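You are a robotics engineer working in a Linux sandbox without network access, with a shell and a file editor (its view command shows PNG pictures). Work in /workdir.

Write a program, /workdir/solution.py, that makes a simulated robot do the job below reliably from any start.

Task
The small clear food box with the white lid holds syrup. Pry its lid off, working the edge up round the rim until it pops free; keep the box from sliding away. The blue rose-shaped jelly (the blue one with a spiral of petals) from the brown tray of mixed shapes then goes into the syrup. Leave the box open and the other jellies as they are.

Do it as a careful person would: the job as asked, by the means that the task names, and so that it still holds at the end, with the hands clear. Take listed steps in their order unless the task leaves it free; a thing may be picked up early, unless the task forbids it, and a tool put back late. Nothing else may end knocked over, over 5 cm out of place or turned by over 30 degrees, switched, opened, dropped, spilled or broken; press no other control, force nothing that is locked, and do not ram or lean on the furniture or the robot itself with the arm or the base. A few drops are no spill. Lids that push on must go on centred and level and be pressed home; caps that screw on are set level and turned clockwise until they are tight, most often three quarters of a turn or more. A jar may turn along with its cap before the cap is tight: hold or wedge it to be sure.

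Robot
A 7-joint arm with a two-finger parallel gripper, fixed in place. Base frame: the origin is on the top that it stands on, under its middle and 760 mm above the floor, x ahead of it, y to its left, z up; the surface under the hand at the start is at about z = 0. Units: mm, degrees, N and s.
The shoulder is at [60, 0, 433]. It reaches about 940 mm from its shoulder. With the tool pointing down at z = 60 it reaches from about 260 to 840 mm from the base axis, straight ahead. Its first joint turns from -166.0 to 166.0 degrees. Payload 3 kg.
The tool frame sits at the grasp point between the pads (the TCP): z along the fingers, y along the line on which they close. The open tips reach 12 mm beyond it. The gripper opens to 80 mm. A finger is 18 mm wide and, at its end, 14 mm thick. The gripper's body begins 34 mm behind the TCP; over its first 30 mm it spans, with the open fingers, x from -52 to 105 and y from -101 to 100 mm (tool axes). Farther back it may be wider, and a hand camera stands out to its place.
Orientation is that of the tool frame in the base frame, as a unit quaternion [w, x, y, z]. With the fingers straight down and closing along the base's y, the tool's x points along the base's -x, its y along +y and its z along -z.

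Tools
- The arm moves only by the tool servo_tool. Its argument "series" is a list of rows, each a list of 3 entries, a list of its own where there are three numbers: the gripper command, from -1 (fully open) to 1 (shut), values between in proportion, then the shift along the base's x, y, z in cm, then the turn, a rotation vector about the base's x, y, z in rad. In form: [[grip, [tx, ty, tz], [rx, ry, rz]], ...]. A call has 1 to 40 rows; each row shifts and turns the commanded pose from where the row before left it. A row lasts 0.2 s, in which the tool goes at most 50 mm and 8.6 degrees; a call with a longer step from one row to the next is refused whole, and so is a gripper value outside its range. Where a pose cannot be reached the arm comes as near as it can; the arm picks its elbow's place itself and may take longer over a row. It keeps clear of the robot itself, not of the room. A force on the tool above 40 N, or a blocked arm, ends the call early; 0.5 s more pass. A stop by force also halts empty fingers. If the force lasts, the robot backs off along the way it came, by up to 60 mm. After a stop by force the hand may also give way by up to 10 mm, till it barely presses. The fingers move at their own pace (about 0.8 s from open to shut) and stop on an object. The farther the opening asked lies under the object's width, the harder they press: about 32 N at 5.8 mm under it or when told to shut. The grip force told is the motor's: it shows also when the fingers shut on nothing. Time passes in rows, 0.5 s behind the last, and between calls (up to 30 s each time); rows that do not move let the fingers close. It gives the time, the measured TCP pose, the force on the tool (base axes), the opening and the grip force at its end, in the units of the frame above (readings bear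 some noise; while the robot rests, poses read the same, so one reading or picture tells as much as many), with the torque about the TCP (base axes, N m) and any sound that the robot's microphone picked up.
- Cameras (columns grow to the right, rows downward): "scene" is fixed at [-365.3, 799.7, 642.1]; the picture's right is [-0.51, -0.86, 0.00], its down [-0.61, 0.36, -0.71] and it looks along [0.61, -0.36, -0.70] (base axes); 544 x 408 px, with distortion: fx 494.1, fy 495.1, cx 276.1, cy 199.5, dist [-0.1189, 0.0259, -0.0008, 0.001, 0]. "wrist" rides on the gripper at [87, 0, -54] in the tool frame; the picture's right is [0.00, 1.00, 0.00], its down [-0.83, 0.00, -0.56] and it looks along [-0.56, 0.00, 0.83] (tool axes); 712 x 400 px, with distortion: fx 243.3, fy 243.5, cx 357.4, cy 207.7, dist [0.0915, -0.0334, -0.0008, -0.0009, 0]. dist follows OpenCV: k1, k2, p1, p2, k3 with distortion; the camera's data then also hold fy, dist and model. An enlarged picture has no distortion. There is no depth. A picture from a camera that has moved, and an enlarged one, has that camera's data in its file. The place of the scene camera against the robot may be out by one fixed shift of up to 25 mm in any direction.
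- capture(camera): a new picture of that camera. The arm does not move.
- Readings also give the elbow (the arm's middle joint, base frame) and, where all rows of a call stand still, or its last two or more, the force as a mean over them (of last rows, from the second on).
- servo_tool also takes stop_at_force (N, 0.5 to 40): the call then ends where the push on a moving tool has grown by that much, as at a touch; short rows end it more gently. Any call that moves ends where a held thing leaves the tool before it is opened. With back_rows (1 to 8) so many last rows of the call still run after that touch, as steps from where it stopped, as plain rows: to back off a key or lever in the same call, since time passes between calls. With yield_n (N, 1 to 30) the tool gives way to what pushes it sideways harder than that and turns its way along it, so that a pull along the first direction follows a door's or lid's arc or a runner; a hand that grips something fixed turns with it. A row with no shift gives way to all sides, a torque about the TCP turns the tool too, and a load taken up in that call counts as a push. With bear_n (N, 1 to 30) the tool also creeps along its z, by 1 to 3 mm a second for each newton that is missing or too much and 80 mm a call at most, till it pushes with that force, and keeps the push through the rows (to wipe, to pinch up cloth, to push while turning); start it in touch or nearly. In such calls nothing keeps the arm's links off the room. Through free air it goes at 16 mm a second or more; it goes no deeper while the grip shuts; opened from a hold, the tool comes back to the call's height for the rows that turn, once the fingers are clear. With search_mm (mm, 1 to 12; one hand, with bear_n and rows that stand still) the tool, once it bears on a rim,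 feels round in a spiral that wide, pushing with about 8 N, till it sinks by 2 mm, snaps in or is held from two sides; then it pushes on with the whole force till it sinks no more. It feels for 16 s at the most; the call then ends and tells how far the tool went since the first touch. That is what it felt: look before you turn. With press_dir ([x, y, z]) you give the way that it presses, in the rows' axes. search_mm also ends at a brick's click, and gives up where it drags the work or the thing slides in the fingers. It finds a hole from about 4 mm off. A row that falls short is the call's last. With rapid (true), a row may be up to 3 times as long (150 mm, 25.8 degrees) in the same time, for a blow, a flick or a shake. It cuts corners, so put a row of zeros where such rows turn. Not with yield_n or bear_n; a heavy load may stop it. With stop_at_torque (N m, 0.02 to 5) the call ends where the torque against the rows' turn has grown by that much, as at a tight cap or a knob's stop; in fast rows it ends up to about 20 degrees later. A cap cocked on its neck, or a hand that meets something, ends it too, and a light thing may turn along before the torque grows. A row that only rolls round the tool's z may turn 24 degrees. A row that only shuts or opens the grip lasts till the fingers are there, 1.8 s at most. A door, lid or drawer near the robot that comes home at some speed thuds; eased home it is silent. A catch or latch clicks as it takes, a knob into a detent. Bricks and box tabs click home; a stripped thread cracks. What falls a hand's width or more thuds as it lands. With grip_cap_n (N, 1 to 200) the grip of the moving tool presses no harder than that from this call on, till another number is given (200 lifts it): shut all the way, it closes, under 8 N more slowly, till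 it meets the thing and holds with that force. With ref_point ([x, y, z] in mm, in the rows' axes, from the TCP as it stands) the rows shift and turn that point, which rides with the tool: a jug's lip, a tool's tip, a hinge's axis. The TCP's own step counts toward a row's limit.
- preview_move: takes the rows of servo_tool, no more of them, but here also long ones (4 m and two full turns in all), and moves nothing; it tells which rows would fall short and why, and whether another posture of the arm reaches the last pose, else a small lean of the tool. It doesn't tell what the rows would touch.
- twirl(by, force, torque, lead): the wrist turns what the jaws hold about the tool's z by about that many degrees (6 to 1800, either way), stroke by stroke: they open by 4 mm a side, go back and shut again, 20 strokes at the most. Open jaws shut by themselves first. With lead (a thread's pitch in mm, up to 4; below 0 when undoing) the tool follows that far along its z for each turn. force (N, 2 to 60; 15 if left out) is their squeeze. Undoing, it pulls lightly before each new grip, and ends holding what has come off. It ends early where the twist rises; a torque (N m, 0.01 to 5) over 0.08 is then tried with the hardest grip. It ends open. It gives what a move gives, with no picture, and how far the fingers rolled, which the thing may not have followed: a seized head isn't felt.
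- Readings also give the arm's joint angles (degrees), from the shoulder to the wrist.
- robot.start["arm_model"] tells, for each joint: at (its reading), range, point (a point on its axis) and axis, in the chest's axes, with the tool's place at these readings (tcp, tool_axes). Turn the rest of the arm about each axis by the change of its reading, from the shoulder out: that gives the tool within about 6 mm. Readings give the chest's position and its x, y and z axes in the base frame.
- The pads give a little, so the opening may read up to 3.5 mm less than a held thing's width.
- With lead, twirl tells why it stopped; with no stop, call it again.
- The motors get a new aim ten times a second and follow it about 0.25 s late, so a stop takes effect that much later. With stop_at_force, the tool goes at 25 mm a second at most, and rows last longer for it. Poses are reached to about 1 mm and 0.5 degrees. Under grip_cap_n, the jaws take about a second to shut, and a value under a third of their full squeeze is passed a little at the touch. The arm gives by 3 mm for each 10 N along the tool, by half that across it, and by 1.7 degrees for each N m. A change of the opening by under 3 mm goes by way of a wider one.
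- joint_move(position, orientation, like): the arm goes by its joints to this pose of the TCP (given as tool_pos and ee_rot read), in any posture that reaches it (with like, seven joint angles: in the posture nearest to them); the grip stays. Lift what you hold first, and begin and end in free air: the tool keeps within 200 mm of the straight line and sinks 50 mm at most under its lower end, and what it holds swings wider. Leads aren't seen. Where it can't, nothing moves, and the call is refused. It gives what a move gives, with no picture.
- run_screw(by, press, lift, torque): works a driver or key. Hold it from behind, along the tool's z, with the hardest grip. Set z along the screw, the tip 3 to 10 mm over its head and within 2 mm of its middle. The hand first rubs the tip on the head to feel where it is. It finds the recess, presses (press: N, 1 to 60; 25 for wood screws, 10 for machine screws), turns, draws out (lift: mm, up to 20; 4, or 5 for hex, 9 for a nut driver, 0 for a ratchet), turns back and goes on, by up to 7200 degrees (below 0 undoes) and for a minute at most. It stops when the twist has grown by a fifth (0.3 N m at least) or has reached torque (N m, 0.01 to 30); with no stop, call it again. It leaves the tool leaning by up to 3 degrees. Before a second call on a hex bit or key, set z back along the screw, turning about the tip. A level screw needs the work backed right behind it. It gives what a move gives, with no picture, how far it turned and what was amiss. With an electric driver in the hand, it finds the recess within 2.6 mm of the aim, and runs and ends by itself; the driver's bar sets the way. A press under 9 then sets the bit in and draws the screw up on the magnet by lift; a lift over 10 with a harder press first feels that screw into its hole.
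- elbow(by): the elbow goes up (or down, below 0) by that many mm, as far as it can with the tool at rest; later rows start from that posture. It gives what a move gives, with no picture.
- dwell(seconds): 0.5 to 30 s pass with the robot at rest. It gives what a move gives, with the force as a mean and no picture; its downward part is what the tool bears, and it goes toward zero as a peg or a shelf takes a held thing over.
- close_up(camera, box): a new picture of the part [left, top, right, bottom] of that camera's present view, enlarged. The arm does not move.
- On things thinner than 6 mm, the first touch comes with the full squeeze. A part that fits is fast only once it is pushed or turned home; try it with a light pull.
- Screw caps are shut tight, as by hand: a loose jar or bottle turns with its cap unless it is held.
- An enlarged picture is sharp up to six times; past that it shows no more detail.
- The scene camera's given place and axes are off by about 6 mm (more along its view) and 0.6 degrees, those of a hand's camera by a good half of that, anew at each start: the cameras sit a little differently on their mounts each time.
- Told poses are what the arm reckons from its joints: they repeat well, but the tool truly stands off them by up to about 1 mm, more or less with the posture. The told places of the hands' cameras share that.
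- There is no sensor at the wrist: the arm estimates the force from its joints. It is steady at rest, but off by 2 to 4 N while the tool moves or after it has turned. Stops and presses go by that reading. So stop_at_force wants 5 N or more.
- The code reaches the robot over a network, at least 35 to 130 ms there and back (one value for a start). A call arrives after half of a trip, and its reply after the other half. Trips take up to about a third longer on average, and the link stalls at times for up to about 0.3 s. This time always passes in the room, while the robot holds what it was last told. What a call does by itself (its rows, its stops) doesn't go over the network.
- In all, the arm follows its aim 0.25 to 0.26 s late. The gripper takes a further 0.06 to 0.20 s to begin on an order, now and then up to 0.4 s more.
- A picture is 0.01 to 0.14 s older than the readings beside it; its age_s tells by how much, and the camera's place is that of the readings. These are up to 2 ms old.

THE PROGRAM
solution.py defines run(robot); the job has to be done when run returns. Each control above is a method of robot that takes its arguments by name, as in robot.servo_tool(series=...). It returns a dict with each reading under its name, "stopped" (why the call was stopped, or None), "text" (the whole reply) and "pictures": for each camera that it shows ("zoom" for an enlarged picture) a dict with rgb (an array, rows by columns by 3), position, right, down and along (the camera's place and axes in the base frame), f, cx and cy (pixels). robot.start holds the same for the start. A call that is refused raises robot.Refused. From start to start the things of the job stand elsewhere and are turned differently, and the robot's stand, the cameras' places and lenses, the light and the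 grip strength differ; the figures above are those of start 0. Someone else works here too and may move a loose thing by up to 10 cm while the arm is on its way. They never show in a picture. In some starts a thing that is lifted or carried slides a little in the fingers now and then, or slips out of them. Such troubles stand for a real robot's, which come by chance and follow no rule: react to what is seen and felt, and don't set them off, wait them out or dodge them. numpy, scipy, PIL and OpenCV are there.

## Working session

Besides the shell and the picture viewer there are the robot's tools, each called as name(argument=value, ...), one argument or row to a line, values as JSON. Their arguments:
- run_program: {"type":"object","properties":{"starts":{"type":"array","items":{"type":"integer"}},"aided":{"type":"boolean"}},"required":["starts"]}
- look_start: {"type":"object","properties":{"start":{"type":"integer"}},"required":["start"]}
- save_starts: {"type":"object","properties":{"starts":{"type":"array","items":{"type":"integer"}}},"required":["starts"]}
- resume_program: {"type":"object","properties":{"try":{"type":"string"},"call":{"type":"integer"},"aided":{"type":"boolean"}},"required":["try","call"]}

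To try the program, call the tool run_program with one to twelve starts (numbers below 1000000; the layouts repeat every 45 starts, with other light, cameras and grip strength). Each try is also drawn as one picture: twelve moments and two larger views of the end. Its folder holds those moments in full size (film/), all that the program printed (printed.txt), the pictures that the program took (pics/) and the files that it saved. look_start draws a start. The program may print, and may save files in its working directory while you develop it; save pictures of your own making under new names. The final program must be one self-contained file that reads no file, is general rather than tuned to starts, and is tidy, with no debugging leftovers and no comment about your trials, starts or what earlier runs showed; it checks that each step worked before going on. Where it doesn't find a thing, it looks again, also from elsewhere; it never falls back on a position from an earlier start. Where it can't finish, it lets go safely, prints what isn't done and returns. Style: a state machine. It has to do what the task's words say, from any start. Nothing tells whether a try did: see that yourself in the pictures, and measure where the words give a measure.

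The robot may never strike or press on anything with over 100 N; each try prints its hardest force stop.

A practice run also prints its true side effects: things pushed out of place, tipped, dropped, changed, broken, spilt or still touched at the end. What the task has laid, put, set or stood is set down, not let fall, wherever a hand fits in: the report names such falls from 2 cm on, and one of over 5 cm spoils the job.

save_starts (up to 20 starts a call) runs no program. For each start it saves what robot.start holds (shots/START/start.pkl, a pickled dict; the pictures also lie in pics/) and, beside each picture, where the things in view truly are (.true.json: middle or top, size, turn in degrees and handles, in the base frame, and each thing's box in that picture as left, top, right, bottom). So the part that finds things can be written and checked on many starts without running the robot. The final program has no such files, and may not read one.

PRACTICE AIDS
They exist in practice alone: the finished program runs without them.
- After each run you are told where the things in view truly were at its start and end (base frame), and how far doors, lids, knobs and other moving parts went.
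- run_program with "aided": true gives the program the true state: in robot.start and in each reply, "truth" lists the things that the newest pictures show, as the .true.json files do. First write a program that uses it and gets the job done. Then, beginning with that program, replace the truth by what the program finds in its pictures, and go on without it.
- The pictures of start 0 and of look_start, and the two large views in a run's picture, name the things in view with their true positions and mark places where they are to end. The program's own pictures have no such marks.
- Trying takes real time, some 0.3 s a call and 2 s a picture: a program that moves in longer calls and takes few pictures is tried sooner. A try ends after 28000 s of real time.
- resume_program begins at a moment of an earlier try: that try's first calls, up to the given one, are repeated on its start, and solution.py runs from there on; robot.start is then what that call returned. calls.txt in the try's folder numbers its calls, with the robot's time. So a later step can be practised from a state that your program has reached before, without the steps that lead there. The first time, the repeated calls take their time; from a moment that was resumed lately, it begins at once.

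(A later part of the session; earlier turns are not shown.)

```bash
cd /workdir && ls && wc -l src/*.py && cat build.sh && cat src/a_head.py src/b_see.py
```

```text
__pycache__
brief.py
build.sh
dbg.py
dbg2.py
e1.py
e2.py
e3.py
e4.py
e5.py
lib.py
logs.sh
mont.py
pics
runs
shots
show.sh
solution.py
src
start0
t_col.py
t_fp.py
t_in.py
t_lid.py
t_mast.py
t_plan.py
t_rel.py
t_rose.py
t_sur.py
t_top.py
t_top2.py
tools.py
v
   88 src/a_head.py
  179 src/b_see.py
   98 src/c_jelly.py
  205 src/d_hand.py
   79 src/e_plan.py
  412 src/f_job.py
 1061 total
cat src/a_head.py src/b_see.py src/c_jelly.py src/e_plan.py src/d_hand.py src/f_job.py "$@" > solution.py; python3 -m py_compile solution.py
"""Pry the lid off the syrup box and set the blue rose jelly into the syrup.

Lengths are in mm, angles in degrees and forces in N, all in the base frame.
"""
from collections import Counter
from dataclasses import dataclass
from enum import Enum, auto

import cv2
import numpy as np
from scipy import ndimage
from scipy.spatial.transform import Rotation

UP = np.array([0.0, 0.0, 1.0])
LEVEL = (0.0, 0.0)

# The lid, as it sits on the box: a raised edge round a sunken middle, a skirt below.
LID_LENGTH, LID_WIDTH, LID_CORNER = 170.0, 98.0, 30.0
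LID_TOP, LID_SHOULDER, LID_PANEL, LID_HEM = 68.0, 65.0, 64.0, 51.0
LID_EDGE = 11.0
FLAP_WIDTH, FLAP_FOOT = 58.0, 40.0

# The box and the surface of the syrup in it.
BOX_TOP, FOOT_LENGTH, FOOT_WIDTH = 61.0, 130.0, 60.0
SYRUP_LENGTH, SYRUP_WIDTH, SYRUP_TOP = 146.0, 73.0, 47.0

# A jelly on its tray.
JELLY_RADIUS, JELLY_TAPER, JELLY_FACE, JELLY_TOP = 19.0, 1.5, 24.0, 27.0
TRAY_FLOOR, TRAY_RIM, TRAY_EDGE = 4.0, 17.0, 12.0

# The hand.
TIP = 12.0
FINGER_WIDTH, FINGER_THICKNESS = 19.0, 15.0
CAMERA_OUT = 87.0

# Heights of the tool.
LOOKOUT_HEIGHT, TRAVEL_HEIGHT, CARRY_HEIGHT, DIP_HEIGHT = 300.0, 140.0, 100.0, 32.0

# Openings of the fingers, and their squeeze on a jelly.
LID_FREE = 32.0
JELLY_HELD, JELLY_FREE, JELLY_CLEAR = 33.0, 44.0, 48.0
JELLY_SQUEEZE = 3.0


# ---------------------------------------------------------------- geometry

def heading(angle):
    """The level unit vector at this angle from the base's x axis."""
    return np.array([np.cos(np.radians(angle)), np.sin(np.radians(angle))])


def axes_at(angle):
    return np.array([heading(angle), heading(angle + 90)])


def angle_of(vector):
    return float(np.degrees(np.arctan2(vector[1], vector[0])))


def wrap(angle, period=360.0):
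    return (angle + period / 2) % period - period / 2


def distance(a, b):
    return float(np.linalg.norm(np.asarray(a) - np.asarray(b)))


def at_height(xy, z):
    xy = np.asarray(xy, float)
    return np.concatenate([xy, np.broadcast_to(z, xy.shape[:-1])[..., None]], axis=-1)


@dataclass
class Oblong:
    """Where the lid or the box stands; rise is how far it is above its usual height."""
    centre: np.ndarray
    yaw: float
    rise: float = 0.0
    score: float = 0.0

    @property
    def axes(self):
        return axes_at(self.yaw)

    def point(self, along, across):
        return self.centre + np.array([along, across]) @ self.axes


# ------------------------------------------------------------------ seeing

class View:
    """One picture with its camera."""

    def __init__(self, picture):
        self.rgb = np.asarray(picture["rgb"], np.float32)
        self.eye = np.asarray(picture["position"], float)
        self.axes = np.array([picture[key] for key in ("right", "down", "along")], float)
        self.focal = np.array([picture["f"], picture.get("fy", picture["f"])])
        self.middle = np.array([picture["cx"], picture["cy"]])
        self.dist = picture.get("dist", np.zeros(5))
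        self.size = np.array(self.rgb.shape[1::-1])

    def project(self, points):
        """The pixels of these points, and which of them lie in the picture."""
        local = (points - self.eye) @ self.axes.T
        depth = np.maximum(local[..., 2], 1.0)
        x, y = local[..., 0] / depth, local[..., 1] / depth
        k1, k2, p1, p2, k3 = self.dist
        r2 = x * x + y * y
        gain = 1 + r2 * (k1 + r2 * (k2 + r2 * k3))
        bent = np.stack([x * gain + 2 * p1 * x * y + p2 * (r2 + 2 * x * x),
                         y * gain + p1 * (r2 + 2 * y * y) + 2 * p2 * x * y], axis=-1)
        pixels = bent * self.focal + self.middle
        in_lens = r2 < 1.3 * np.sum((np.maximum(self.middle, self.size - self.middle) / self.focal) ** 2)
        seen = in_lens & (depth > 1) & np.all((pixels >= 0) & (pixels <= self.size - 1), axis=-1)
        return pixels, seen

    def sample(self, points):
        """The colours at a two-dimensional array of points; black where they are out of view."""
        pixels, seen = self.project(points)
        pixels = np.where(seen[..., None], pixels, -9).astype(np.float32)
        return cv2.remap(self.rgb, pixels, None, cv2.INTER_LINEAR), seen

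    def pixel_size(self, point):
        return distance(point, self.eye) / self.focal[0]


class Grid:
    """A square patch of the table, as seen from straight above."""

    def __init__(self, centre, half, cell):
        steps = np.arange(-round(half / cell), round(half / cell) + 1) * cell
        self.cell = cell
        self.offsets = np.stack(np.meshgrid(steps, steps), axis=-1)
        self.xy = self.offsets + centre

    def paint(self, view, z):
        return view.sample(at_height(self.xy, z))

    def place(self, column_row):
        return self.xy[0, 0] + np.asarray(column_row) * self.cell

    def read(self, image, xy):
        cells = (np.asarray(xy) - self.xy[0, 0]) / self.cell
        return ndimage.map_coordinates(image, [cells[..., 1], cells[..., 0]], order=1)

    def disc(self, diameter):
        size = int(diameter / self.cell) | 1
        return cv2.getStructuringElement(cv2.MORPH_ELLIPSE, (size, size))

    def opened(self, mask, diameter):
        return cv2.morphologyEx(mask.astype(np.uint8), cv2.MORPH_OPEN, self.disc(diameter))

    def closed(self, mask, diameter):
        return cv2.morphologyEx(mask.astype(np.uint8), cv2.MORPH_CLOSE, self.disc(diameter))

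    def share(self, mask, diameter):
        """The share of the mask in a disc round each cell."""
        return local_mean(mask, self.disc(diameter))

    def room(self, blocked):
        """The distance to the nearest blocked cell; negative inside what is blocked."""
        blocked = blocked.astype(np.uint8)
        outside = cv2.distanceTransform(1 - blocked, cv2.DIST_L2, 5)
        inside = cv2.distanceTransform(blocked, cv2.DIST_L2, 5)
        return np.clip(outside - inside, -1e4, 1e4) * self.cell

    def oblongs(self, mask, least_area):
        """Each patch of the mask as (pose, length, width, share of its rectangle it fills)."""
        contours, _ = cv2.findContours(mask, cv2.RETR_LIST, cv2.CHAIN_APPROX_SIMPLE)
        for contour in contours:
            area = -cv2.contourArea(contour, oriented=True)
            if area * self.cell ** 2 < least_area:
                continue
            middle, (length, width), yaw = cv2.minAreaRect(contour)
            if length < width:
                length, width, yaw = width, length, yaw + 90
            yield (Oblong(self.place(middle), yaw), (length + 1) * self.cell,
                   (width + 1) * self.cell, area / (length * width))


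def local_mean(image, window, weights=1.0):
    return cv2.filter2D(image.astype(np.float32), -1, window * weights / window.sum(), borderType=cv2.BORDER_CONSTANT)


def whole_table():
    return Grid(np.array([300.0, 0.0]), 1050, 3.0)


def lid_outline():
    """Points round the lid in its own axes, and their outward normals."""
    a, b = LID_LENGTH / 2 - LID_CORNER, LID_WIDTH / 2 - LID_CORNER
    corners = np.array([[a, b], [-a, b], [-a, -b], [a, -b], [a, b]])
    cores, normals = [], []
    for side in range(4):
        for angle in np.linspace(0, 90, 9, endpoint=False):
            cores.append(corners[side])
            normals.append(heading(90 * side + angle))
        count = int(distance(corners[side], corners[side + 1]) / 5)
        cores.extend(np.linspace(corners[side], corners[side + 1], count, endpoint=False))
        normals.extend([heading(90 * side + 90)] * count)
    return np.array(cores) + LID_CORNER * np.array(normals), np.array(normals)


def fit_lid(view, guess):
    """Pull the lid's outline onto the edges in the picture; score is the share that fits."""
    local, local_normals = lid_outline()
    lid = Oblong(guess.centre.copy(), guess.yaw, guess.rise)
    pixel = view.pixel_size(at_height(lid.centre, LID_TOP))
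    tolerance = max(1.5, 1.3 * pixel)
    for span in (16, 12, 8, 6, 5, 5):
        points, normals = lid.centre + local @ lid.axes, local_normals @ lid.axes
        slant = np.sum((points - view.eye[:2]) * normals, axis=1)
        heights = np.where(slant < 0, LID_HEM, LID_SHOULDER) + lid.rise
        behind_flap = (slant < 0) & (np.abs(local[:, 1]) < FLAP_WIDTH / 2)
        shifts = np.arange(-span - pixel, span + pixel, 0.5)
        probes = points[:, None] + shifts[None, :, None] * normals[:, None]
        colours, seen = view.sample(at_height(probes, heights[:, None]))
        whiteness = np.sqrt(colours.min(axis=2))
        fall = -ndimage.gaussian_filter1d(whiteness, max(1.0, 1.4 * pixel), axis=1, order=1)
        misses = shifts[fall.argmax(axis=1)]
        usable = seen.all(axis=1) & ~behind_flap
        edges = usable & (fall.max(axis=1) * max(pixel, 0.7) > 0.15)
        if edges.sum() < 20:
            return Oblong(lid.centre, lid.yaw)
        arms = points - lid.centre
        slopes = np.column_stack([normals,
                                  np.radians(arms[:, 0] * normals[:, 1] - arms[:, 1] * normals[:, 0]),
                                  slant / (view.eye[2] - heights)])
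        change = np.zeros(4)
        for _ in range(6):
            weights = edges / (1 + ((misses - slopes @ change) / max(tolerance, span / 4)) ** 2) ** 2
            weighted = slopes.T * weights
            change = np.linalg.solve(weighted @ slopes + 0.05 * np.eye(4), weighted @ misses)
        lid = Oblong(lid.centre + change[:2], lid.yaw + change[2], lid.rise + change[3])
    fitting = edges & (np.abs(misses - slopes @ change) < tolerance)
    face = lid.centre + (np.linspace(0.1, 0.8, 6)[:, None, None] * local) @ lid.axes
    colours, seen = view.sample(at_height(face, LID_PANEL + lid.rise))
    white = (colours.min(axis=2) > 0.7 * colours.max(axis=2)) & (colours.min(axis=2) > 70)
    lid.score = fitting.sum() / max(usable.sum(), 0.7 * len(local)) * white.sum() / max(seen.sum(), 1)
    return lid


def find_lids(view, grid):
    """All that looks like the lid in this part of the table, the best first."""
    colours, _ = grid.paint(view, LID_SHOULDER)
    whiteness = colours.min(axis=2)
    pale = whiteness > 0.72 * colours.max(axis=2)
    lids = []
    for level in range(80, 250, 15):
        mask = grid.opened(pale & (whiteness > level), 15)
        for guess, length, width, fill in grid.oblongs(mask, 5000):
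            known = any(distance(guess.centre, lid.centre) < 30 and lid.score > 0.8 for lid in lids)
            if 115 < length < 220 and 60 < width < 150 and fill > 0.7 and not known:
                lids.append(fit_lid(view, guess))
    return best_apart([lid for lid in lids if lid.score > 0.4], 60)


def best_apart(finds, spacing):
    """The finds by falling score, without those that lie close to a better one."""
    kept = []
    for find in sorted(finds, key=lambda find: -find.score):
        if all(distance(find.centre, other.centre) > spacing for other in kept):
            kept.append(find)
    return kept
```

```bash
cd /workdir && cat src/c_jelly.py src/e_plan.py
```

```text
def find_syrup(view, grid):
    """The open box, known by the dark red surface of its syrup; None if it is not in view."""
    colours, seen = grid.paint(view, SYRUP_TOP)
    red, green, blue = np.moveaxis(cv2.GaussianBlur(colours, None, 1.0), -1, 0)
    finds = []
    for redness in (1.15, 1.3, 1.5, 1.8):
        for level in (60, 90, 130):
            syrup = seen & (red > redness * np.maximum(green, blue)) & (red < level)
            for box, length, width, fill in grid.oblongs(grid.opened(grid.closed(syrup, 9), 9), 4000):
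                box.score = fill - abs(length / SYRUP_LENGTH - 1) - abs(width / SYRUP_WIDTH - 1)
                finds.append(box)
    return max((box for box in finds if box.score > 0.55), key=lambda box: box.score, default=None)


def jelly_in_syrup(view, box):
    """Whether a jelly shows in the box; through the syrup it looks amber."""
    grid = Grid(box.centre, SYRUP_LENGTH / 2, 1.0)
    _, green, blue = np.moveaxis(cv2.GaussianBlur(grid.paint(view, SYRUP_TOP)[0], None, 2.0), -1, 0)
    inside = np.all(np.abs(grid.offsets @ box.axes.T) < [SYRUP_LENGTH / 2 - 6, SYRUP_WIDTH / 2 - 6], axis=-1)
    amber = (green - blue > np.median((green - blue)[inside]) + 5) & (green > 1.3 * np.median(green[inside]))
    return bool(grid.opened(grid.closed(inside & amber, 5), 19).any())


def cloth_map(grid, paintings):
    """Where at least one painting shows the bare cloth: green, with a yellow and orange print."""
    cloth = np.zeros(grid.xy.shape[:2], bool)
    for colours in paintings:
        red, green, blue = np.moveaxis(cv2.GaussianBlur(colours, None, 1.0), -1, 0)
        coloured = green - blue > 0.13 * np.maximum(red, green) + 3
        plain = grid.opened(coloured & (green > 1.08 * red), 6) > 0
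        cloth |= ndimage.binary_propagation(plain, mask=grid.opened(coloured, 4) > 0)
    return grid.closed(cloth, 30) > 0


def crowding(view, grid):
    """High where pink, blue and yellow jellies crowd on a dark tray."""
    colours, seen = grid.paint(view, JELLY_FACE)
    red, green, blue = np.moveaxis(colours, -1, 0)
    kinds = [(red > 1.3 * green) & (blue > green) & (red > 110),
             (blue > 1.15 * red) & (green > red) & (blue > 90),
             (green > 1.5 * blue) & (red > green) & (red < 1.5 * green) & (red > 90),
             seen & (red > green) & (colours.max(axis=2) < 100)]
    return np.prod([np.clip(grid.share(kind, 150), 0, 0.2) for kind in kinds], axis=0) ** 0.25


def jelly_places(views, grid):
    """Places on the trays of jellies, the most mixed first."""
    score = np.max([crowding(view, grid) for view in views], axis=0)
    step = round(30 / grid.cell)
    places, score = grid.xy[::step, ::step].reshape(-1, 2), score[::step, ::step].ravel()
    return [places[i] for i in np.argsort(-score) if score[i] > 0.045]


def spiral_map(grid, colours):
    """High where ridges run round a cell on all sides, as on a rose; low on any other shape."""
    shade = np.sqrt(colours.mean(axis=2))
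    ridges = shade - ndimage.gaussian_filter(shade, 2 / grid.cell)
    slope = (ndimage.gaussian_filter(ridges, 0.6 / grid.cell, order=(0, 1))
             + 1j * ndimage.gaussian_filter(ridges, 0.6 / grid.cell, order=(1, 0)))
    strength, direction = np.abs(slope) / grid.cell, np.angle(slope)
    around = Grid(0, JELLY_RADIUS, grid.cell).offsets @ [1, 1j]
    radius, bearing = np.abs(around), np.angle(around)
    ring = (radius > 4) & (radius < JELLY_RADIUS - 2)
    parts = [ring & (np.cos(bearing - side * np.pi / 2) > np.sqrt(0.5)) for side in range(4)]
    scores = []
    for part in parts + [ring & (radius < 9)]:
        circling = sum(local_mean(strength * wave(2 * direction), part, wave(2 * bearing))
                       for wave in (np.cos, np.sin))
        scores.append(circling / (local_mean(strength, part) + 0.06))
    return (np.min(scores, axis=0) + np.mean(scores, axis=0)) / 2


def blueness(view, xy):
    red, _, blue = Grid(xy, 11, 1.0).paint(view, JELLY_FACE)[0].mean(axis=(0, 1))
    return (blue - red) / (blue + red + 1)


def find_blue_rose(view, grid, least_spiral=0.5):
    """The middle of the blue jelly with a spiral of petals; None if it is not in view."""
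    spiral = spiral_map(grid, grid.paint(view, JELLY_FACE)[0])
    roses = grid.xy[(spiral > least_spiral) & (spiral == cv2.dilate(spiral, grid.disc(25)))]
    blue_roses = [xy for xy in roses if blueness(view, xy) > 0]
    return max(blue_roses, key=lambda xy: blueness(view, xy), default=None)


def find_fallen_jelly(before, after, grid, old_place):
    """Where something of a jelly's size has come to lie between two pictures from one place."""
    old, new = (cv2.GaussianBlur(grid.paint(view, JELLY_RADIUS)[0], None, 1.0) for view in (before, after))
    vacated = np.linalg.norm(grid.xy - old_place, axis=-1) < JELLY_RADIUS
    red, green, blue = np.moveaxis(new, -1, 0)
    like_jelly = (new.max(axis=2) > 0.5 * old.max(axis=2)[vacated].mean()) & (green < 0.58 * (red + blue))
    changed = (np.abs(new - old).max(axis=2) > 25) | vacated
    mask = grid.opened(grid.closed(grid.opened(changed & like_jelly, 5), 13), 15)
    finds = [(abs(np.sqrt(length * width) - 2 * JELLY_RADIUS), find.centre)
             for find, length, width, _ in grid.oblongs(mask, 350) if length < 75]
    return min(finds, key=lambda find: find[0])[1] if finds else None


# ---------------------------------------------------------------- planning

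def lid_rests(box, views):
    """Places on bare cloth for the lid, where the hand stays clear of the box; the best first."""
    grid = Grid(box.centre, 360, 2.0)
    room = grid.room(~cloth_map(grid, [grid.paint(view, 0.0)[0] for view in views]))
    outline, _ = lid_outline()
    cover = np.vstack([scale * outline for scale in (1.0, 0.65, 0.3)]) @ box.axes
    shifts = Grid(0, 230, 5.0).offsets.reshape(-1, 2)
    shifts = shifts[np.any(np.abs(shifts) >= [LID_LENGTH + 30, LID_WIDTH + 12], axis=1)]
    centres = box.centre + shifts @ box.axes
    margins = grid.read(room, centres[:, None] + cover).min(axis=1)
    scores = np.minimum(margins, 25) - 0.15 * np.linalg.norm(shifts, axis=1)
    return [Oblong(centres[i], box.yaw, score=scores[i]) for i in np.argsort(-scores) if margins[i] > 5]


class Surroundings:
    """The room for the fingers round the rose; places count from the rose's middle."""

    def __init__(self, views, centres):
        self.grid = grid = Grid(0, 80, 1.0)
        sightings = list(zip(views, centres))
        tops = [Grid(centre, 80, 1.0).paint(view, JELLY_FACE) for view, centre in sightings]
        cloth = cloth_map(grid, [Grid(centre, 80, 1.0).paint(view, TRAY_RIM)[0] for view, centre in sightings])
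        reach = np.linalg.norm(grid.offsets, axis=-1)
        others = ~cloth & (reach > JELLY_RADIUS + 2)
        tall = others.copy()
        for colours, seen in tops:
            brightness = cv2.GaussianBlur(colours.max(axis=2), None, 1.0)
            tall &= ~seen | (brightness > 0.62 * brightness[reach < JELLY_RADIUS].mean())
        tall = grid.opened(grid.closed(tall, 3), 5) > 0
        rim = grid.opened(others & (grid.room(cloth) < TRAY_EDGE), 9) > 0
        self.above_rim = grid.room(tall)
        self.below_rim = np.minimum(self.above_rim - JELLY_TAPER, grid.room(rim))

    def clearance(self, room, places, facing, opening):
        """The least room round the two fingertips, with the tool at each of these places."""
        across = opening / 2 + np.linspace(0, FINGER_THICKNESS, 5)
        tips = [(x, y) for x in np.linspace(-0.5, 0.5, 6) * FINGER_WIDTH for y in (*across, *-across)]
        return self.grid.read(room, np.asarray(places)[..., None, :] + tips @ axes_at(facing)).min(axis=-1)

    def best_facing(self, room, opening, place=(0.0, 0.0), facings=range(180)):
        """The facing that leaves the fingers most room, and that room."""
        clearances = [self.clearance(room, place, facing, opening) for facing in facings]
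        return facings[int(np.argmax(clearances))], max(clearances)

    def deep_grip(self):
        """The facing and the opening for a grip low on the rose; wide where there is room."""
        for opening in (JELLY_CLEAR + 16, JELLY_CLEAR + 8, JELLY_CLEAR):
            facing, clearance = self.best_facing(self.below_rim, opening)
            if clearance > 4:
                break
        return facing, opening

    def calls_for_a_slide(self):
        """Whether a deep grip has no room here, while a shallow one can bring the rose to where it has."""
        return (self.best_facing(self.below_rim, JELLY_CLEAR)[1] < -0.5
                and self.best_facing(self.above_rim, JELLY_FREE)[1] > -3 and self.roomier_place()[1] > 0)

    def roomier_place(self):
        """The nearest place with room for a deep grip that the rose can slide to, and that room."""
        places = Grid(0, 30, 1.0).offsets.reshape(-1, 2)
        on_the_way = self.grid.read(self.below_rim, np.linspace(0, 1, 5)[:, None, None] * places)
        places = places[on_the_way.min(axis=0) >= np.minimum(on_the_way[0], JELLY_RADIUS + 3) - 1]
        clearances = np.max([self.clearance(self.below_rim, places, facing, JELLY_CLEAR)
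                             for facing in range(0, 180, 5)], axis=0)
        elbow_room = np.minimum(self.grid.read(self.below_rim, places), JELLY_RADIUS + 4)
        best = np.argmax(np.minimum(clearances, 5) + 0.5 * elbow_room - 0.1 * np.linalg.norm(places, axis=1))
        return places[best], clearances[best]

    def slide_path(self, place):
        """Pairs of place and facing for a shallow grip that slides the rose there."""
        path = [(np.zeros(2), self.best_facing(self.above_rim, JELLY_FREE)[0])]
        for step in np.linspace(0, place, 4)[1:]:
            near = range(path[-1][1] - 15, path[-1][1] + 16)
            path.append((step, self.best_facing(self.above_rim, JELLY_CLEAR - 8, step, near)[0]))
        return path
```

```bash
cd /workdir && cat src/d_hand.py dbg2.py
```

```text
# ------------------------------------------------------------------ moving

class Blocked(Exception):
    """A move through free air did not arrive."""


class Hand:
    """Moves the tool, whose pose is kept as position, facing and lean.

    facing is the heading of the tool's camera side, counted on past a full turn as the wrist
    winds up. lean is a level rotation vector that tips the tool away from straight down.
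    """

    WRIST_REACH, WRIST_BACK, WRIST_SIDE = 715.0, 207.0, 88.0
    LEAST_TWIST, MOST_TWIST, MOST_LEAN = -105.0, 185.0, 35
    OVER_THE_SHOULDER = ([64, -85, 49, 115, 39, 118, 49],
                         [82, -73, 5, 114, 13, 131, 2],
                         [81, -28, -5, 121, 1, 101, 18])
    STILL = (0.0, 0.0, 0.0)

    def __init__(self, robot):
        self.robot = robot
        self.reading = robot.start
        self.sounds = []
        self.opening = 80.0
        self.camera_error = np.zeros(2)
        self.shoulder = np.add(robot.start["chest position"], robot.start["arm_model"]["point"][0])
        self.adopt_measured_pose()

    @property
    def measured(self):
        return np.array(self.reading["tool_pos"], float)

    @property
    def width(self):
        return self.reading["gripper_width"]

    @staticmethod
    def attitude(facing, lean):
        down = Rotation.from_euler("xz", [180, facing], degrees=True)
        return Rotation.from_rotvec([*lean, 0], degrees=True) * down

    def adopt_measured_pose(self):
        w, x, y, z = self.reading["ee_rot"]
        tool = Rotation.from_quat([x, y, z, w])
        tip, _ = Rotation.align_vectors([tool.apply(UP)], [-UP])
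        self.position = self.measured
        self.lean = tip.as_rotvec(degrees=True)[:2]
        wound = self.inward(self.position) - self.reading["joint angles"][6]
        self.facing = wound + wrap(angle_of((tip.inv() * tool).apply([1, 0, 0])) - wound)

    def inward(self, position):
        """The facing that puts the camera on the robot's side, with the wrist not twisted."""
        return angle_of(position[:2] - self.shoulder[:2]) + 180

    def facings(self, position, facing, period=180.0):
        """The facings that repeat with this period and that the wrist allows, the least twisted first."""
        inward = self.inward(position)
        twists = sorted(wrap(facing - inward, period) + period * np.arange(-1, 2), key=abs)
        return [inward + twist for twist in twists if self.LEAST_TWIST <= twist <= self.MOST_TWIST]

    def nearest_facings(self, position, facing):
        return sorted(self.facings(position, facing), key=lambda option: abs(option - self.facing))

    def reaches(self, position, angle):
        """Whether the arm gets there with the fingers leaning outward by this angle."""
        cos, sin = heading(angle)
        out = distance(position[:2], self.shoulder[:2]) - self.WRIST_BACK * sin - self.WRIST_SIDE * cos
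        up = position[2] - self.shoulder[2] + self.WRIST_BACK * cos - self.WRIST_SIDE * sin
        return np.hypot(out, up) <= self.WRIST_REACH

    def least_lean(self, position):
        return next((angle for angle in range(self.MOST_LEAN) if self.reaches(position, angle)), self.MOST_LEAN)

    def outward(self, position, angle):
        return angle * heading(self.inward(position) + 90)

    def call(self, control, **arguments):
        reply = getattr(self.robot, control)(**arguments)
        for line in reply["text"].splitlines():
            if line.startswith("heard"):
                self.sounds += line.replace(",", " ").split()[1:]
        if "tool_pos" in reply:
            self.reading = reply
        return reply

    def run(self, rows, **options):
        """Run the rows; tell whether they ran to their end."""
        return not any(self.call("servo_tool", series=rows[first:first + 40], **options)["stopped"]
                       for first in range(0, len(rows), 40))

    def row(self, shift=STILL, turn=STILL):
        return [1 - self.opening / 40, [float(v) / 10 for v in shift], [float(v) for v in turn]]

    def move(self, position, facing=None, lean=None, speed=150.0, **options):
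        """Go straight to this pose; tell whether the tool got there."""
        start = np.array([*self.position, self.facing, *self.lean])
        end = np.array([*position, self.facing if facing is None else facing,
                        *(self.lean if lean is None else lean)])
        count = int(max(distance(start[:3], end[:3]) / (0.2 * speed), distance(start[3:], end[3:]) / 7.5)) + 1
        poses = np.linspace(start, end, count + 1)
        attitudes = [self.attitude(pose[3], pose[4:]) for pose in poses]
        rows = [self.row(poses[i + 1, :3] - poses[i, :3], (attitudes[i + 1] * attitudes[i].inv()).as_rotvec())
                for i in range(count)]
        if self.run(rows, **options) and distance(self.measured, position) < 5:
            self.position, self.facing, self.lean = end[:3], end[3], end[4:]
            return True
        self.adopt_measured_pose()
        return False

    def fly(self, position, facing=None, lean=None, speed=150.0):
        """Go straight through free air."""
        if not self.move(position, facing, lean, speed):
            raise Blocked(self.reading["stopped"] or "the arm fell short of its aim")

    def rise(self, z, speed=80.0):
        if self.position[2] < z - 2:
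            self.fly(at_height(self.position[:2], z), speed=speed)

    def lower(self, z, expected, speed=10.0):
        """Go down to z or to a touch; one that comes above the expected height is felt for again."""
        aim = at_height(self.position[:2], z), self.facing, self.lean
        last = np.inf
        while not self.move(*aim, speed=speed, stop_at_force=5) and expected < self.measured[2] < last - 2:
            last = self.measured[2]
        return self.measured[2]

    def posture_pose(self, angles):
        """Where these joint angles put the tool."""
        model = self.robot.start["arm_model"]
        turn, shift = Rotation.identity(), np.array(self.robot.start["chest position"], float)
        for angle, at, point, axis in zip(angles, model["at"], model["point"], model["axis"]):
            joint = Rotation.from_rotvec((angle - at) * np.array(axis), degrees=True)
            turn, shift = turn * joint, shift + turn.apply(point - joint.apply(point))
        return shift + turn.apply(model["tcp"]), turn * Rotation.from_matrix(np.transpose(model["tool_axes"]))

    def move_joints(self, position, attitude, like):
        x, y, z, w = attitude.as_quat().tolist()
        self.call("joint_move", position=position.tolist(), orientation=[w, x, y, z], like=like)
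        self.adopt_measured_pose()
        if self.reading["stopped"]:
            raise Blocked(self.reading["stopped"])

    def swing(self, position, facing):
        """Go by the joints to a pose high over the table, ending with the elbow up.

        An arm that lies behind the robot's mast has no direct way there, and is brought
        forward over its shoulder first.
        """
        inward = self.inward(position)
        elbow_up = [inward - 180, 25.0, 0.0, 105.0, 0.0, 50.0, float(inward - facing)]
        aim = position, self.attitude(facing, LEVEL), elbow_up
        try:
            self.move_joints(*aim)
        except self.robot.Refused:
            for angles in self.OVER_THE_SHOULDER:
                self.move_joints(*self.posture_pose(angles), angles)
            self.move_joints(*aim)

    def grip(self, opening, force=200):
        self.opening = opening
        if not self.run([self.row()] * 3, grip_cap_n=force):
            self.adopt_measured_pose()

    def first_views(self):
        return [View(picture) for picture in self.robot.start["pictures"].values()]

    def look(self):
        return self.corrected(View(self.call("capture", camera="wrist")["pictures"]["wrist"]))

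    def look_at_scene(self):
        return View(self.call("capture", camera="scene")["pictures"]["scene"])

    def look_down(self, xy, z, facing, stand_off=57.0, speed=150.0):
        """Hold the tool upright at height z, the camera a little to the side of xy, and look."""
        position = at_height(xy + (stand_off - CAMERA_OUT) * heading(facing), z)
        while not self.reaches(position, 0):
            position[:2] += 5 * heading(self.inward(position))
        self.rise(min(z, TRAVEL_HEIGHT))
        if z >= LOOKOUT_HEIGHT:
            self.rise(LOOKOUT_HEIGHT - 80, speed)
            self.swing(position, facing)
        else:
            self.fly(position, facing, LEVEL, speed)
        return self.look()

    def look_closer(self, view, point, radius):
        """An enlarged picture round this point of the wrist camera's present view."""
        rim = point + radius * at_height([heading(a) for a in range(0, 360, 30)], 0.0)
        pixels, _ = view.project(rim)
        low = np.clip(pixels.min(axis=0), 0, view.size - 21)
        high = np.clip(pixels.max(axis=0), low + 20, view.size - 1)
        reply = self.call("close_up", camera="wrist", box=[int(v) for v in (*low, *high)])
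        return self.corrected(View(reply["pictures"]["zoom"]))

    def corrected(self, view):
        view.eye = view.eye - at_height(self.camera_error @ axes_at(self.facing), 0.0)
        return view

    def reconcile(self, earlier, now):
        """The true place of what was seen from two opposite facings; half their gap is the camera's error."""
        self.camera_error += axes_at(self.facing) @ (now - earlier) / 2
        return (earlier + now) / 2




import builtins, pickle, time
np.set_printoptions(precision=1, suppress=True, linewidth=200)
def log(*x,f='log.txt'):
    with open(f,'a') as o: builtins.print(*x,file=o)
def print(*x): builtins.print(*x); log('PRINT',*x)
KEYS=('clock','tool_pos','ee_rot','contact_force','ft_torque','gripper_','joint angles','elbow','joints allow','chest','mean force')
TRUE={}; NCALL=[0]
_call=Hand.call
def _call2(self,control,**a):
    r=_call(self,control,**a); NCALL[0]+=1
    for n in ('food box','lid','rose jelly'):
        for t in [t for t in r.get('truth') or [] if t['name']==n][:1]: TRUE[n]=t
    if 'tool_pos' in r:
        ex=[l[:90] for l in r['text'].split('\n') if not l.startswith(KEYS)]
        log(NCALL[0],r['clock'],r['tool_pos'],np.round(r['joint angles']).astype(int),r['contact_force'],r['gripper_width'],r['gripper_force'],ex or '',tr(),f='moves.txt')
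    else: log(NCALL[0],control,a,f='moves.txt')
    return r
Hand.call=_call2
def tr(): return ' | '.join(f"{n[-3:]} {t['centre']} {t.get('yaw','')} t{t.get('tilt','')}" for n,t in TRUE.items()).replace('.0','').replace(', ',',')
_step=Job.step
def _step2(self,state):
    log('==',state.name,f='moves.txt'); t0=time.process_time()
    n=_step(self,state); h=self.hand; x=''
    if state in(State.FIND_BOX,State.MEASURE_LID,State.CARRY_ROSE,State.CHECK_ROSE) and self.box: x=f'box {self.box.centre} y{self.box.yaw:.0f} r{self.box.rise:.0f} cam{h.camera_error}'
    if state is State.PINCH_LID: x=f'rests {[((r.centre-self.box.centre)@self.box.axes.T).round().tolist()+[round(r.score)] for r in self.rests[:3]]}'
    if state in(State.FIND_ROSE,State.MEASURE_ROSE): x=f'rose {self.rose} cam{h.camera_error}'
    if n in(State.SLIDE_ROSE,State.PICK_ROSE):
        a=self.surroundings; x+=' deep %d %.1f shallow %d %.1f'%(*a.best_facing(a.below_rim,48),*a.best_facing(a.above_rim,44))
    log(NCALL[0],state.name,h.reading['clock'],h.measured.round(),f'l{np.linalg.norm(h.lean):.0f} w{h.width} cpu{time.process_time()-t0:.1f}',x,'||',tr(),h.sounds if state is State.PRY_LID else '')
    return n
Job.step=_step2
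```

```bash
cd /workdir && cat src/f_job.py
```

```text
# ----------------------------------------------------------------- the job

class State(Enum):
    FIND_BOX = auto()
    MEASURE_LID = auto()
    PINCH_LID = auto()
    PRY_LID = auto()
    LAY_LID_DOWN = auto()
    NUDGE_LID = auto()
    FIND_ROSE = auto()
    MEASURE_ROSE = auto()
    SLIDE_ROSE = auto()
    PICK_ROSE = auto()
    CARRY_ROSE = auto()
    DIP_ROSE = auto()
    CHECK_ROSE = auto()
    DONE = auto()


class Stuck(Exception):
    """The job cannot be carried on."""


class Job:
    """The state machine: each state is the method of that name, and gives the next state."""

    MOST_VISITS = 8

    def __init__(self, robot):
        self.hand = Hand(robot)
        self.hindrances = (Blocked, robot.Refused)
        self.box = None
        self.box_views = []
        self.box_is_open = False
        self.pinches = 0
        self.rests = []
        self.lid_slipped = False
        self.rose = None
        self.surroundings = None
        self.overview = None
        self.dropped_near = None
        self.held = None

    def run(self):
        state, visits = State.FIND_BOX, Counter()
        try:
            while state is not State.DONE:
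                visits[state] += 1
                if visits[state] > self.MOST_VISITS:
                    raise Stuck(f"no progress at {state.name}")
                state = self.step(state)
            print("Done: the lid is off and the blue rose jelly is in the syrup.")
        except Stuck as reason:
            lid = "" if self.box_is_open else "the lid is not off and "
            print(f"Not done: {lid}the blue rose jelly is not seen in the syrup ({reason}).")
        self.withdraw()

    def step(self, state):
        try:
            return getattr(self, state.name.lower())()
        except self.hindrances as hindrance:
            print(f"{state.name} was hindered: {hindrance}")
        if self.held == "rose":
            return State.CARRY_ROSE
        self.withdraw()
        return State.FIND_BOX

    # Steps that several states share.

    def holds(self, thing):
        """Whether the fingers are as far apart as this thing is wide; forgets it if they are not."""
        least, most = (LID_EDGE - 5, LID_EDGE + 5) if thing == "lid" else (21, JELLY_FREE)
        self.held = thing if least < self.hand.width < most else None
        return self.held is not None

    def let_go(self, opening):
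        self.hand.grip(opening)
        self.held = None

    def withdraw(self):
        """Set down whatever is still held, and take the hand up clear of everything."""
        hand = self.hand
        try:
            if self.held:
                hand.lower(TIP + 3, expected=JELLY_TOP + TIP, speed=20)
                self.let_go(hand.width + 12)
            hand.rise(TRAVEL_HEIGHT + 60)
        except self.hindrances as hindrance:
            print(f"The hand could not be taken clear: {hindrance}")

    def wide_views(self):
        """Pictures of the table, from one place after another."""
        hand = self.hand
        yield hand.look_at_scene()
        yield hand.look()
        bearing = hand.inward(hand.position) - 180
        for lookout in sorted((-45, 0, 45, 90), key=lambda angle: abs(angle - bearing)):
            xy = hand.shoulder[:2] + 600 * heading(lookout)
            yield hand.look_down(xy, LOOKOUT_HEIGHT + 60, hand.inward(xy), stand_off=200)
            yield hand.look_at_scene()

    def box_guesses(self):
        if self.box is not None:
            yield self.box
        for view in self.wide_views():
            finds = [find_syrup(view, whole_table())] + find_lids(view, whole_table())[:1]
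            yield from sorted(filter(None, finds), key=lambda find: -find.score)

    def note_box(self, box):
        """Keep where the box stands, its long axis pointing away from the robot."""
        outward = self.hand.inward(box.centre) - 180
        self.box = Oblong(box.centre, outward + wrap(box.yaw - outward, 180), box.rise)

    def lid_is_loose(self):
        return [sound for sound in self.hand.sounds if sound in ("pop", "snap")][-1:] == ["pop"]

    # The lid.

    def find_box(self):
        """Find the box, and see from above whether its lid is on it, beside it or leaning on it."""
        for guess in self.box_guesses():
            view = self.hand.look_down(guess.centre, LOOKOUT_HEIGHT, self.hand.inward(guess.centre), stand_off=170)
            grid = Grid(guess.centre, 320, 2.0)
            lids = [lid for lid in find_lids(view, grid) if lid.score > 0.75]
            on_top = [lid for lid in lids if lid.rise > -FLAP_FOOT / 2]
            syrup = find_syrup(view, grid)
            if syrup or on_top:
                self.note_box(syrup or on_top[0])
                self.box_views, self.box_is_open = [view], syrup is not None
                if not self.box_is_open:
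                    return State.MEASURE_LID
                lies_flat = any(lid.rise < 8 - FLAP_FOOT for lid in lids)
                return State.NUDGE_LID if self.lid_slipped and not lies_flat else State.FIND_ROSE
        raise Stuck("the box is nowhere to be seen")

    def measure_lid(self):
        """Look at the lid from both sides, and find free places to lay it."""
        hand, lids = self.hand, []
        for twist in (90, -90):
            facing = hand.inward(self.box.centre) + twist
            extent = np.abs(self.box.axes @ heading(facing)) @ [LID_LENGTH / 2, LID_WIDTH / 2]
            self.box_views.append(hand.look_down(self.box.centre, LID_TOP + 130, facing, stand_off=extent + 10))
            lids.append(fit_lid(self.box_views[-1], self.box))
            if lids[-1].score < 0.7 or distance(lids[-1].centre, lids[0].centre) > 30:
                return State.FIND_BOX
        self.note_box(Oblong(hand.reconcile(lids[0].centre, lids[1].centre),
                             (lids[0].yaw + lids[1].yaw) / 2, (lids[0].rise + lids[1].rise) / 2))
        self.rests = lid_rests(self.box, self.box_views)
        return State.PINCH_LID

    def pinch_lid(self):
        """Take the lid by its raised edge, each time at another place round the rim."""
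        hand, box = self.hand, self.box
        near = hand.reaches(at_height(box.point(15, 0), JELLY_TOP), 0)
        along = ((0, -35, 35) if near else (-42, -20, 0))[self.pinches % 3]
        angle = hand.least_lean(at_height(box.point(along + 10, 0), LID_PANEL))
        lean = hand.outward(box.centre, angle)

        def edge_of(lid, rest):
            return lid.point(along, np.copysign((LID_WIDTH - LID_EDGE) / 2, (rest.centre - box.centre) @ box.axes[1]))

        rests = [rest for rest in self.rests if hand.reaches(at_height(edge_of(rest, rest), 20), angle)]
        if not rests:
            return State.FIND_BOX
        edge = edge_of(box, rests[0])
        self.rests = best_apart([rest for rest in rests if np.allclose(edge_of(box, rest), edge)], 60)[:3]
        hand.opening = LID_FREE
        hand.fly(at_height(edge, LID_TOP + TIP + 18 + max(box.rise, 0)), hand.facings(edge, box.yaw)[0], lean)
        lid = fit_lid(hand.look(), box)
        if lid.score < 0.35 or distance(lid.centre, box.centre) > 7:
            return State.FIND_BOX
        self.pinches += 1
        hand.lower(LID_PANEL + TIP - 6, expected=LID_TOP + TIP + 2)
        hand.grip(0)
        if self.holds("lid"):
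            return State.PRY_LID
        self.let_go(LID_FREE)
        return State.FIND_BOX

    def pry_lid(self):
        """Lever the lid so that its highest point travels round the rim, a little higher each step.

        Each tilt is about the far side of the box's foot, so the box stays where it stands.
        """
        hand, box = self.hand, self.box
        position, lean = hand.position, hand.lean
        side = np.sign((position[:2] - box.centre) @ box.axes[1])
        for step in range(10):
            if self.lid_is_loose() or not self.holds("lid"):
                break
            toward = heading(box.yaw + side * (150 - 40 * step))
            span = np.abs(box.axes @ toward) @ [FOOT_LENGTH, FOOT_WIDTH]
            tilt = np.degrees((1.5 + 0.7 * step) / span) * np.array([toward[1], -toward[0]])
            foot = at_height(box.centre - span / 2 * toward, 0.0)
            levered = foot + Rotation.from_rotvec([*tilt, 0], degrees=True).apply(position - foot)
            hand.move(levered + 0.6 * step * UP, lean=lean + tilt, speed=4)
        if self.lid_is_loose() and self.holds("lid"):
            self.bring("lid", position + (BOX_TOP - FLAP_FOOT + 6) * UP, lean=lean, speed=20)
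            return State.LAY_LID_DOWN
        hand.move(position + 0.5 * UP, lean=lean, speed=4, stop_at_force=12)
        self.let_go(LID_FREE)
        return State.FIND_BOX

    def bring(self, thing, position, facing=None, lean=None, speed=60.0):
        """Carry the thing straight there; tell whether it is still in the fingers."""
        hand = self.hand
        aim = position, hand.facing if facing is None else facing, hand.lean if lean is None else lean
        for _ in range(4):
            arrived = hand.move(*aim, speed=speed)
            if arrived or not self.holds(thing):
                return self.holds(thing)
            if "left the tool" not in (hand.reading["stopped"] or ""):
                break
        raise Blocked(hand.reading["stopped"] or "the arm fell short of its aim")

    def lay_lid_down(self):
        """Lay the lid on the cloth, letting go only where it is felt to lie on the table."""
        hand = self.hand
        above_box = hand.position
        lying = LID_PANEL + TIP - FLAP_FOOT
        for rest in self.rests + [self.box]:
            above_rest = above_box + at_height(rest.centre - self.box.centre, 0.0)
            if not (self.holds("lid") and self.bring("lid", above_rest)):
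                break
            if lying - 13 < hand.lower(lying - 15, expected=lying + 8, speed=22) < lying + 10 or rest is self.box:
                break
            self.bring("lid", above_rest)
        self.lid_slipped = not self.holds("lid")
        if self.lid_slipped:
            print("The lid is no longer in the fingers; looking for it.")
        self.let_go(LID_FREE)
        return State.FIND_BOX

    def nudge_lid(self):
        """Ease a lid that leans on the box off it, with the fingertips passing just over the rim."""
        hand, box = self.hand, self.box
        along, across = (self.rests[0].centre - box.centre) @ box.axes.T
        side = np.array([0, np.sign(across)] if abs(across) > LID_WIDTH / 2 else [np.sign(along), 0])
        rim = box.point(*(side * [LID_LENGTH / 2, LID_WIDTH / 2]))
        out = side @ box.axes
        angle = hand.least_lean(at_height(rim + 40 * out, BOX_TOP))
        z = BOX_TOP + TIP + 3 + 0.3 * angle
        hand.opening = 0
        hand.fly(at_height(rim - 60 * out, TRAVEL_HEIGHT), hand.facings(rim, box.yaw)[0], hand.outward(rim, angle))
        hand.lower(z, expected=z + 4, speed=22)
        hand.move(at_height(rim + 40 * out, hand.position[2]), speed=22, stop_at_force=10)
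        self.lid_slipped = False
        return State.FIND_BOX

    # The jelly.

    def rose_guesses(self):
        """Places where the rose may lie, the likeliest first."""
        if self.rose is not None:
            yield self.rose
        yield from jelly_places(self.hand.first_views(), whole_table())
        for view in self.wide_views():
            yield from jelly_places([view], whole_table())

    def search_for_rose(self, places):
        """Look closely at these places until the blue spiral shows; give its middle, or None."""
        hand, closes = self.hand, []
        for place in places:
            square = at_height(Grid(place, 35, 35).xy, JELLY_FACE)
            seen = any(close.project(square)[1].all() for close in closes)
            if seen or not 330 < distance(place, hand.shoulder[:2]) < 900:
                continue
            view = hand.look_down(place, 220, hand.inward(place), stand_off=110)
            closes.append(hand.look_closer(view, at_height(place, JELLY_FACE), 115))
            rose = find_blue_rose(closes[-1], Grid(place, 260, 0.7))
            if rose is not None:
                return rose
        return None

    def look_over_the_way(self, middle):
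        self.hand.grip(JELLY_FREE)
        return self.hand.look_down(middle, LOOKOUT_HEIGHT + 80, self.hand.inward(middle), stand_off=190)

    def find_rose(self):
        """Find the rose by its spiral or, if it has fallen face down, by what has changed on the table."""
        if self.dropped_near is not None:
            middle, old_place, before = self.overview
            fallen = find_fallen_jelly(before, self.look_over_the_way(middle), Grid(middle, 380, 1.5), old_place)
            self.rose = self.search_for_rose(place for place in (fallen, self.dropped_near) if place is not None)
            self.rose = fallen if self.rose is None else self.rose
            if self.rose is not None:
                return State.MEASURE_ROSE
        self.rose = self.search_for_rose(self.rose_guesses())
        if self.rose is None:
            raise Stuck("the blue rose jelly is nowhere to be seen")
        if self.dropped_near is None:
            middle = (self.rose + self.box.centre) / 2
            self.overview = middle, self.rose, self.look_over_the_way(middle)
        return State.MEASURE_ROSE

    def measure_rose(self):
        """Look at the rose from both sides, and see how much room the fingers have."""
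        hand, views, centres = self.hand, [], []
        for facing in hand.nearest_facings(self.rose, hand.inward(self.rose) + 90):
            view = hand.look_down(self.rose, TRAVEL_HEIGHT, facing)
            views.append(hand.look_closer(view, at_height(self.rose, JELLY_FACE), 72))
            centres.append(find_blue_rose(views[-1], Grid(self.rose, 50, 0.4)))
        seen_twice = all(centre is not None for centre in centres)
        if self.dropped_near is not None:
            centres = centres if seen_twice else [self.rose] * 2
            self.rose = np.mean(centres, axis=0)
        elif seen_twice and distance(*centres) < 12:
            self.rose = hand.reconcile(*centres)
        else:
            return State.FIND_ROSE
        self.surroundings = Surroundings(views, centres)
        return State.SLIDE_ROSE if self.surroundings.calls_for_a_slide() else State.PICK_ROSE

    def straddle_rose(self, facing, opening, z):
        """Lower the fingers on either side of the rose, if it still lies there; tell whether they got down.

        A rose that has fallen may lie at any height, so there they go down as far as they can.
        """
        hand = self.hand
        away_from_box = self.rose - self.box.centre
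        options = hand.nearest_facings(self.rose, facing)
        if np.linalg.norm(away_from_box) < 230:
            options.sort(key=lambda option: -heading(option) @ away_from_box)
        hand.opening = opening
        lean = hand.outward(self.rose, hand.least_lean(at_height(self.rose, z - TRAY_FLOOR)))
        hand.fly(at_height(self.rose, JELLY_TOP + TIP + 30), options[0], lean)
        if self.dropped_near is not None:
            hand.lower(z - TRAY_FLOOR, expected=z + 3, speed=15)
            return True
        seen = find_blue_rose(hand.look(), Grid(self.rose, 50, 0.5), least_spiral=0.35)
        if seen is None or distance(seen, self.rose) > 12:
            return False
        hand.fly(at_height(self.rose, JELLY_TOP + TIP + 4), speed=40)
        return hand.lower(z, expected=z + 3) < z + 4

    def slide_rose(self):
        """Take the rose by its top and slide it clear of its neighbours."""
        hand, around = self.hand, self.surroundings
        place, _ = around.roomier_place()
        path = around.slide_path(place)
        if not self.straddle_rose(path[0][1], JELLY_FREE, TRAY_RIM + TIP + 2):
            return State.MEASURE_ROSE
        hand.grip(JELLY_HELD, JELLY_SQUEEZE)
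        start, winding = hand.position, hand.facing - path[0][1]
        for step, facing in path[1:]:
            self.bring("rose", start + at_height(step, 1.0), facing + winding, speed=15)
        self.let_go(JELLY_FREE)
        self.rose = self.rose + place
        hand.rise(JELLY_TOP + TIP + 10, speed=30)
        return State.MEASURE_ROSE

    def pick_rose(self):
        """Grip the rose low down, gently, and lift it."""
        if not self.straddle_rose(*self.surroundings.deep_grip(), TRAY_FLOOR + TIP + 2):
            return State.MEASURE_ROSE
        self.hand.grip(0, JELLY_SQUEEZE)
        if self.holds("rose") and self.bring("rose", at_height(self.rose, CARRY_HEIGHT), speed=35):
            return State.CARRY_ROSE
        return self.lose_rose()

    def lose_rose(self):
        print("The jelly is no longer in the fingers; looking for it.")
        self.dropped_near = self.hand.position[:2]
        self.let_go(JELLY_FREE)
        return State.CHECK_ROSE

    def look_into_box(self, z, speed):
        """Find the open box again; give the picture that shows it."""
        hand = self.hand
        for guess in self.box_guesses():
            for height in (z, z + 120):
                facing = hand.nearest_facings(guess.centre, guess.yaw + 90)[0]
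                view = hand.look_down(guess.centre, height, facing, stand_off=57 + height - z, speed=speed)
                box = find_syrup(view, Grid(guess.centre, 220, 1.5))
                if box:
                    self.note_box(box)
                    return view
        raise Stuck("the open box is nowhere to be seen")

    def carry_rose(self):
        """Bring the rose over the box, and see where that stands now."""
        if self.holds("rose"):
            self.look_into_box(CARRY_HEIGHT, speed=90)
        return State.DIP_ROSE if self.holds("rose") else self.lose_rose()

    def dip_rose(self):
        """Lower the rose into the syrup as far as the hand fits into the box, and let it go."""
        hand, box = self.hand, self.box
        for angle in range(hand.MOST_LEAN + 1):
            inside = at_height(box.point(-15 if angle else 0, 0), DIP_HEIGHT + 1.05 * angle)
            if hand.reaches(inside, angle):
                break
        facing = hand.nearest_facings(inside, box.yaw + 90)[0]
        if not self.bring("rose", at_height(inside[:2], CARRY_HEIGHT), facing, hand.outward(inside, angle)):
            return self.lose_rose()
        reached = hand.lower(inside[2], expected=inside[2] + 4, speed=20)
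        if self.holds("rose") and reached > max(inside[2] + 4, BOX_TOP):
            return State.CARRY_ROSE
        self.dropped_near = inside[:2]
        self.let_go(JELLY_FREE - 1)
        hand.rise(CARRY_HEIGHT, speed=25)
        return State.CHECK_ROSE

    def check_rose(self):
        """See whether the rose lies in the syrup."""
        view = self.look_into_box(TRAVEL_HEIGHT + 20, speed=120)
        close = self.hand.look_closer(view, at_height(self.box.centre, SYRUP_TOP), 60)
        return State.DONE if jelly_in_syrup(close, self.box) else State.FIND_ROSE


def run(robot):
    Job(robot).run()
```

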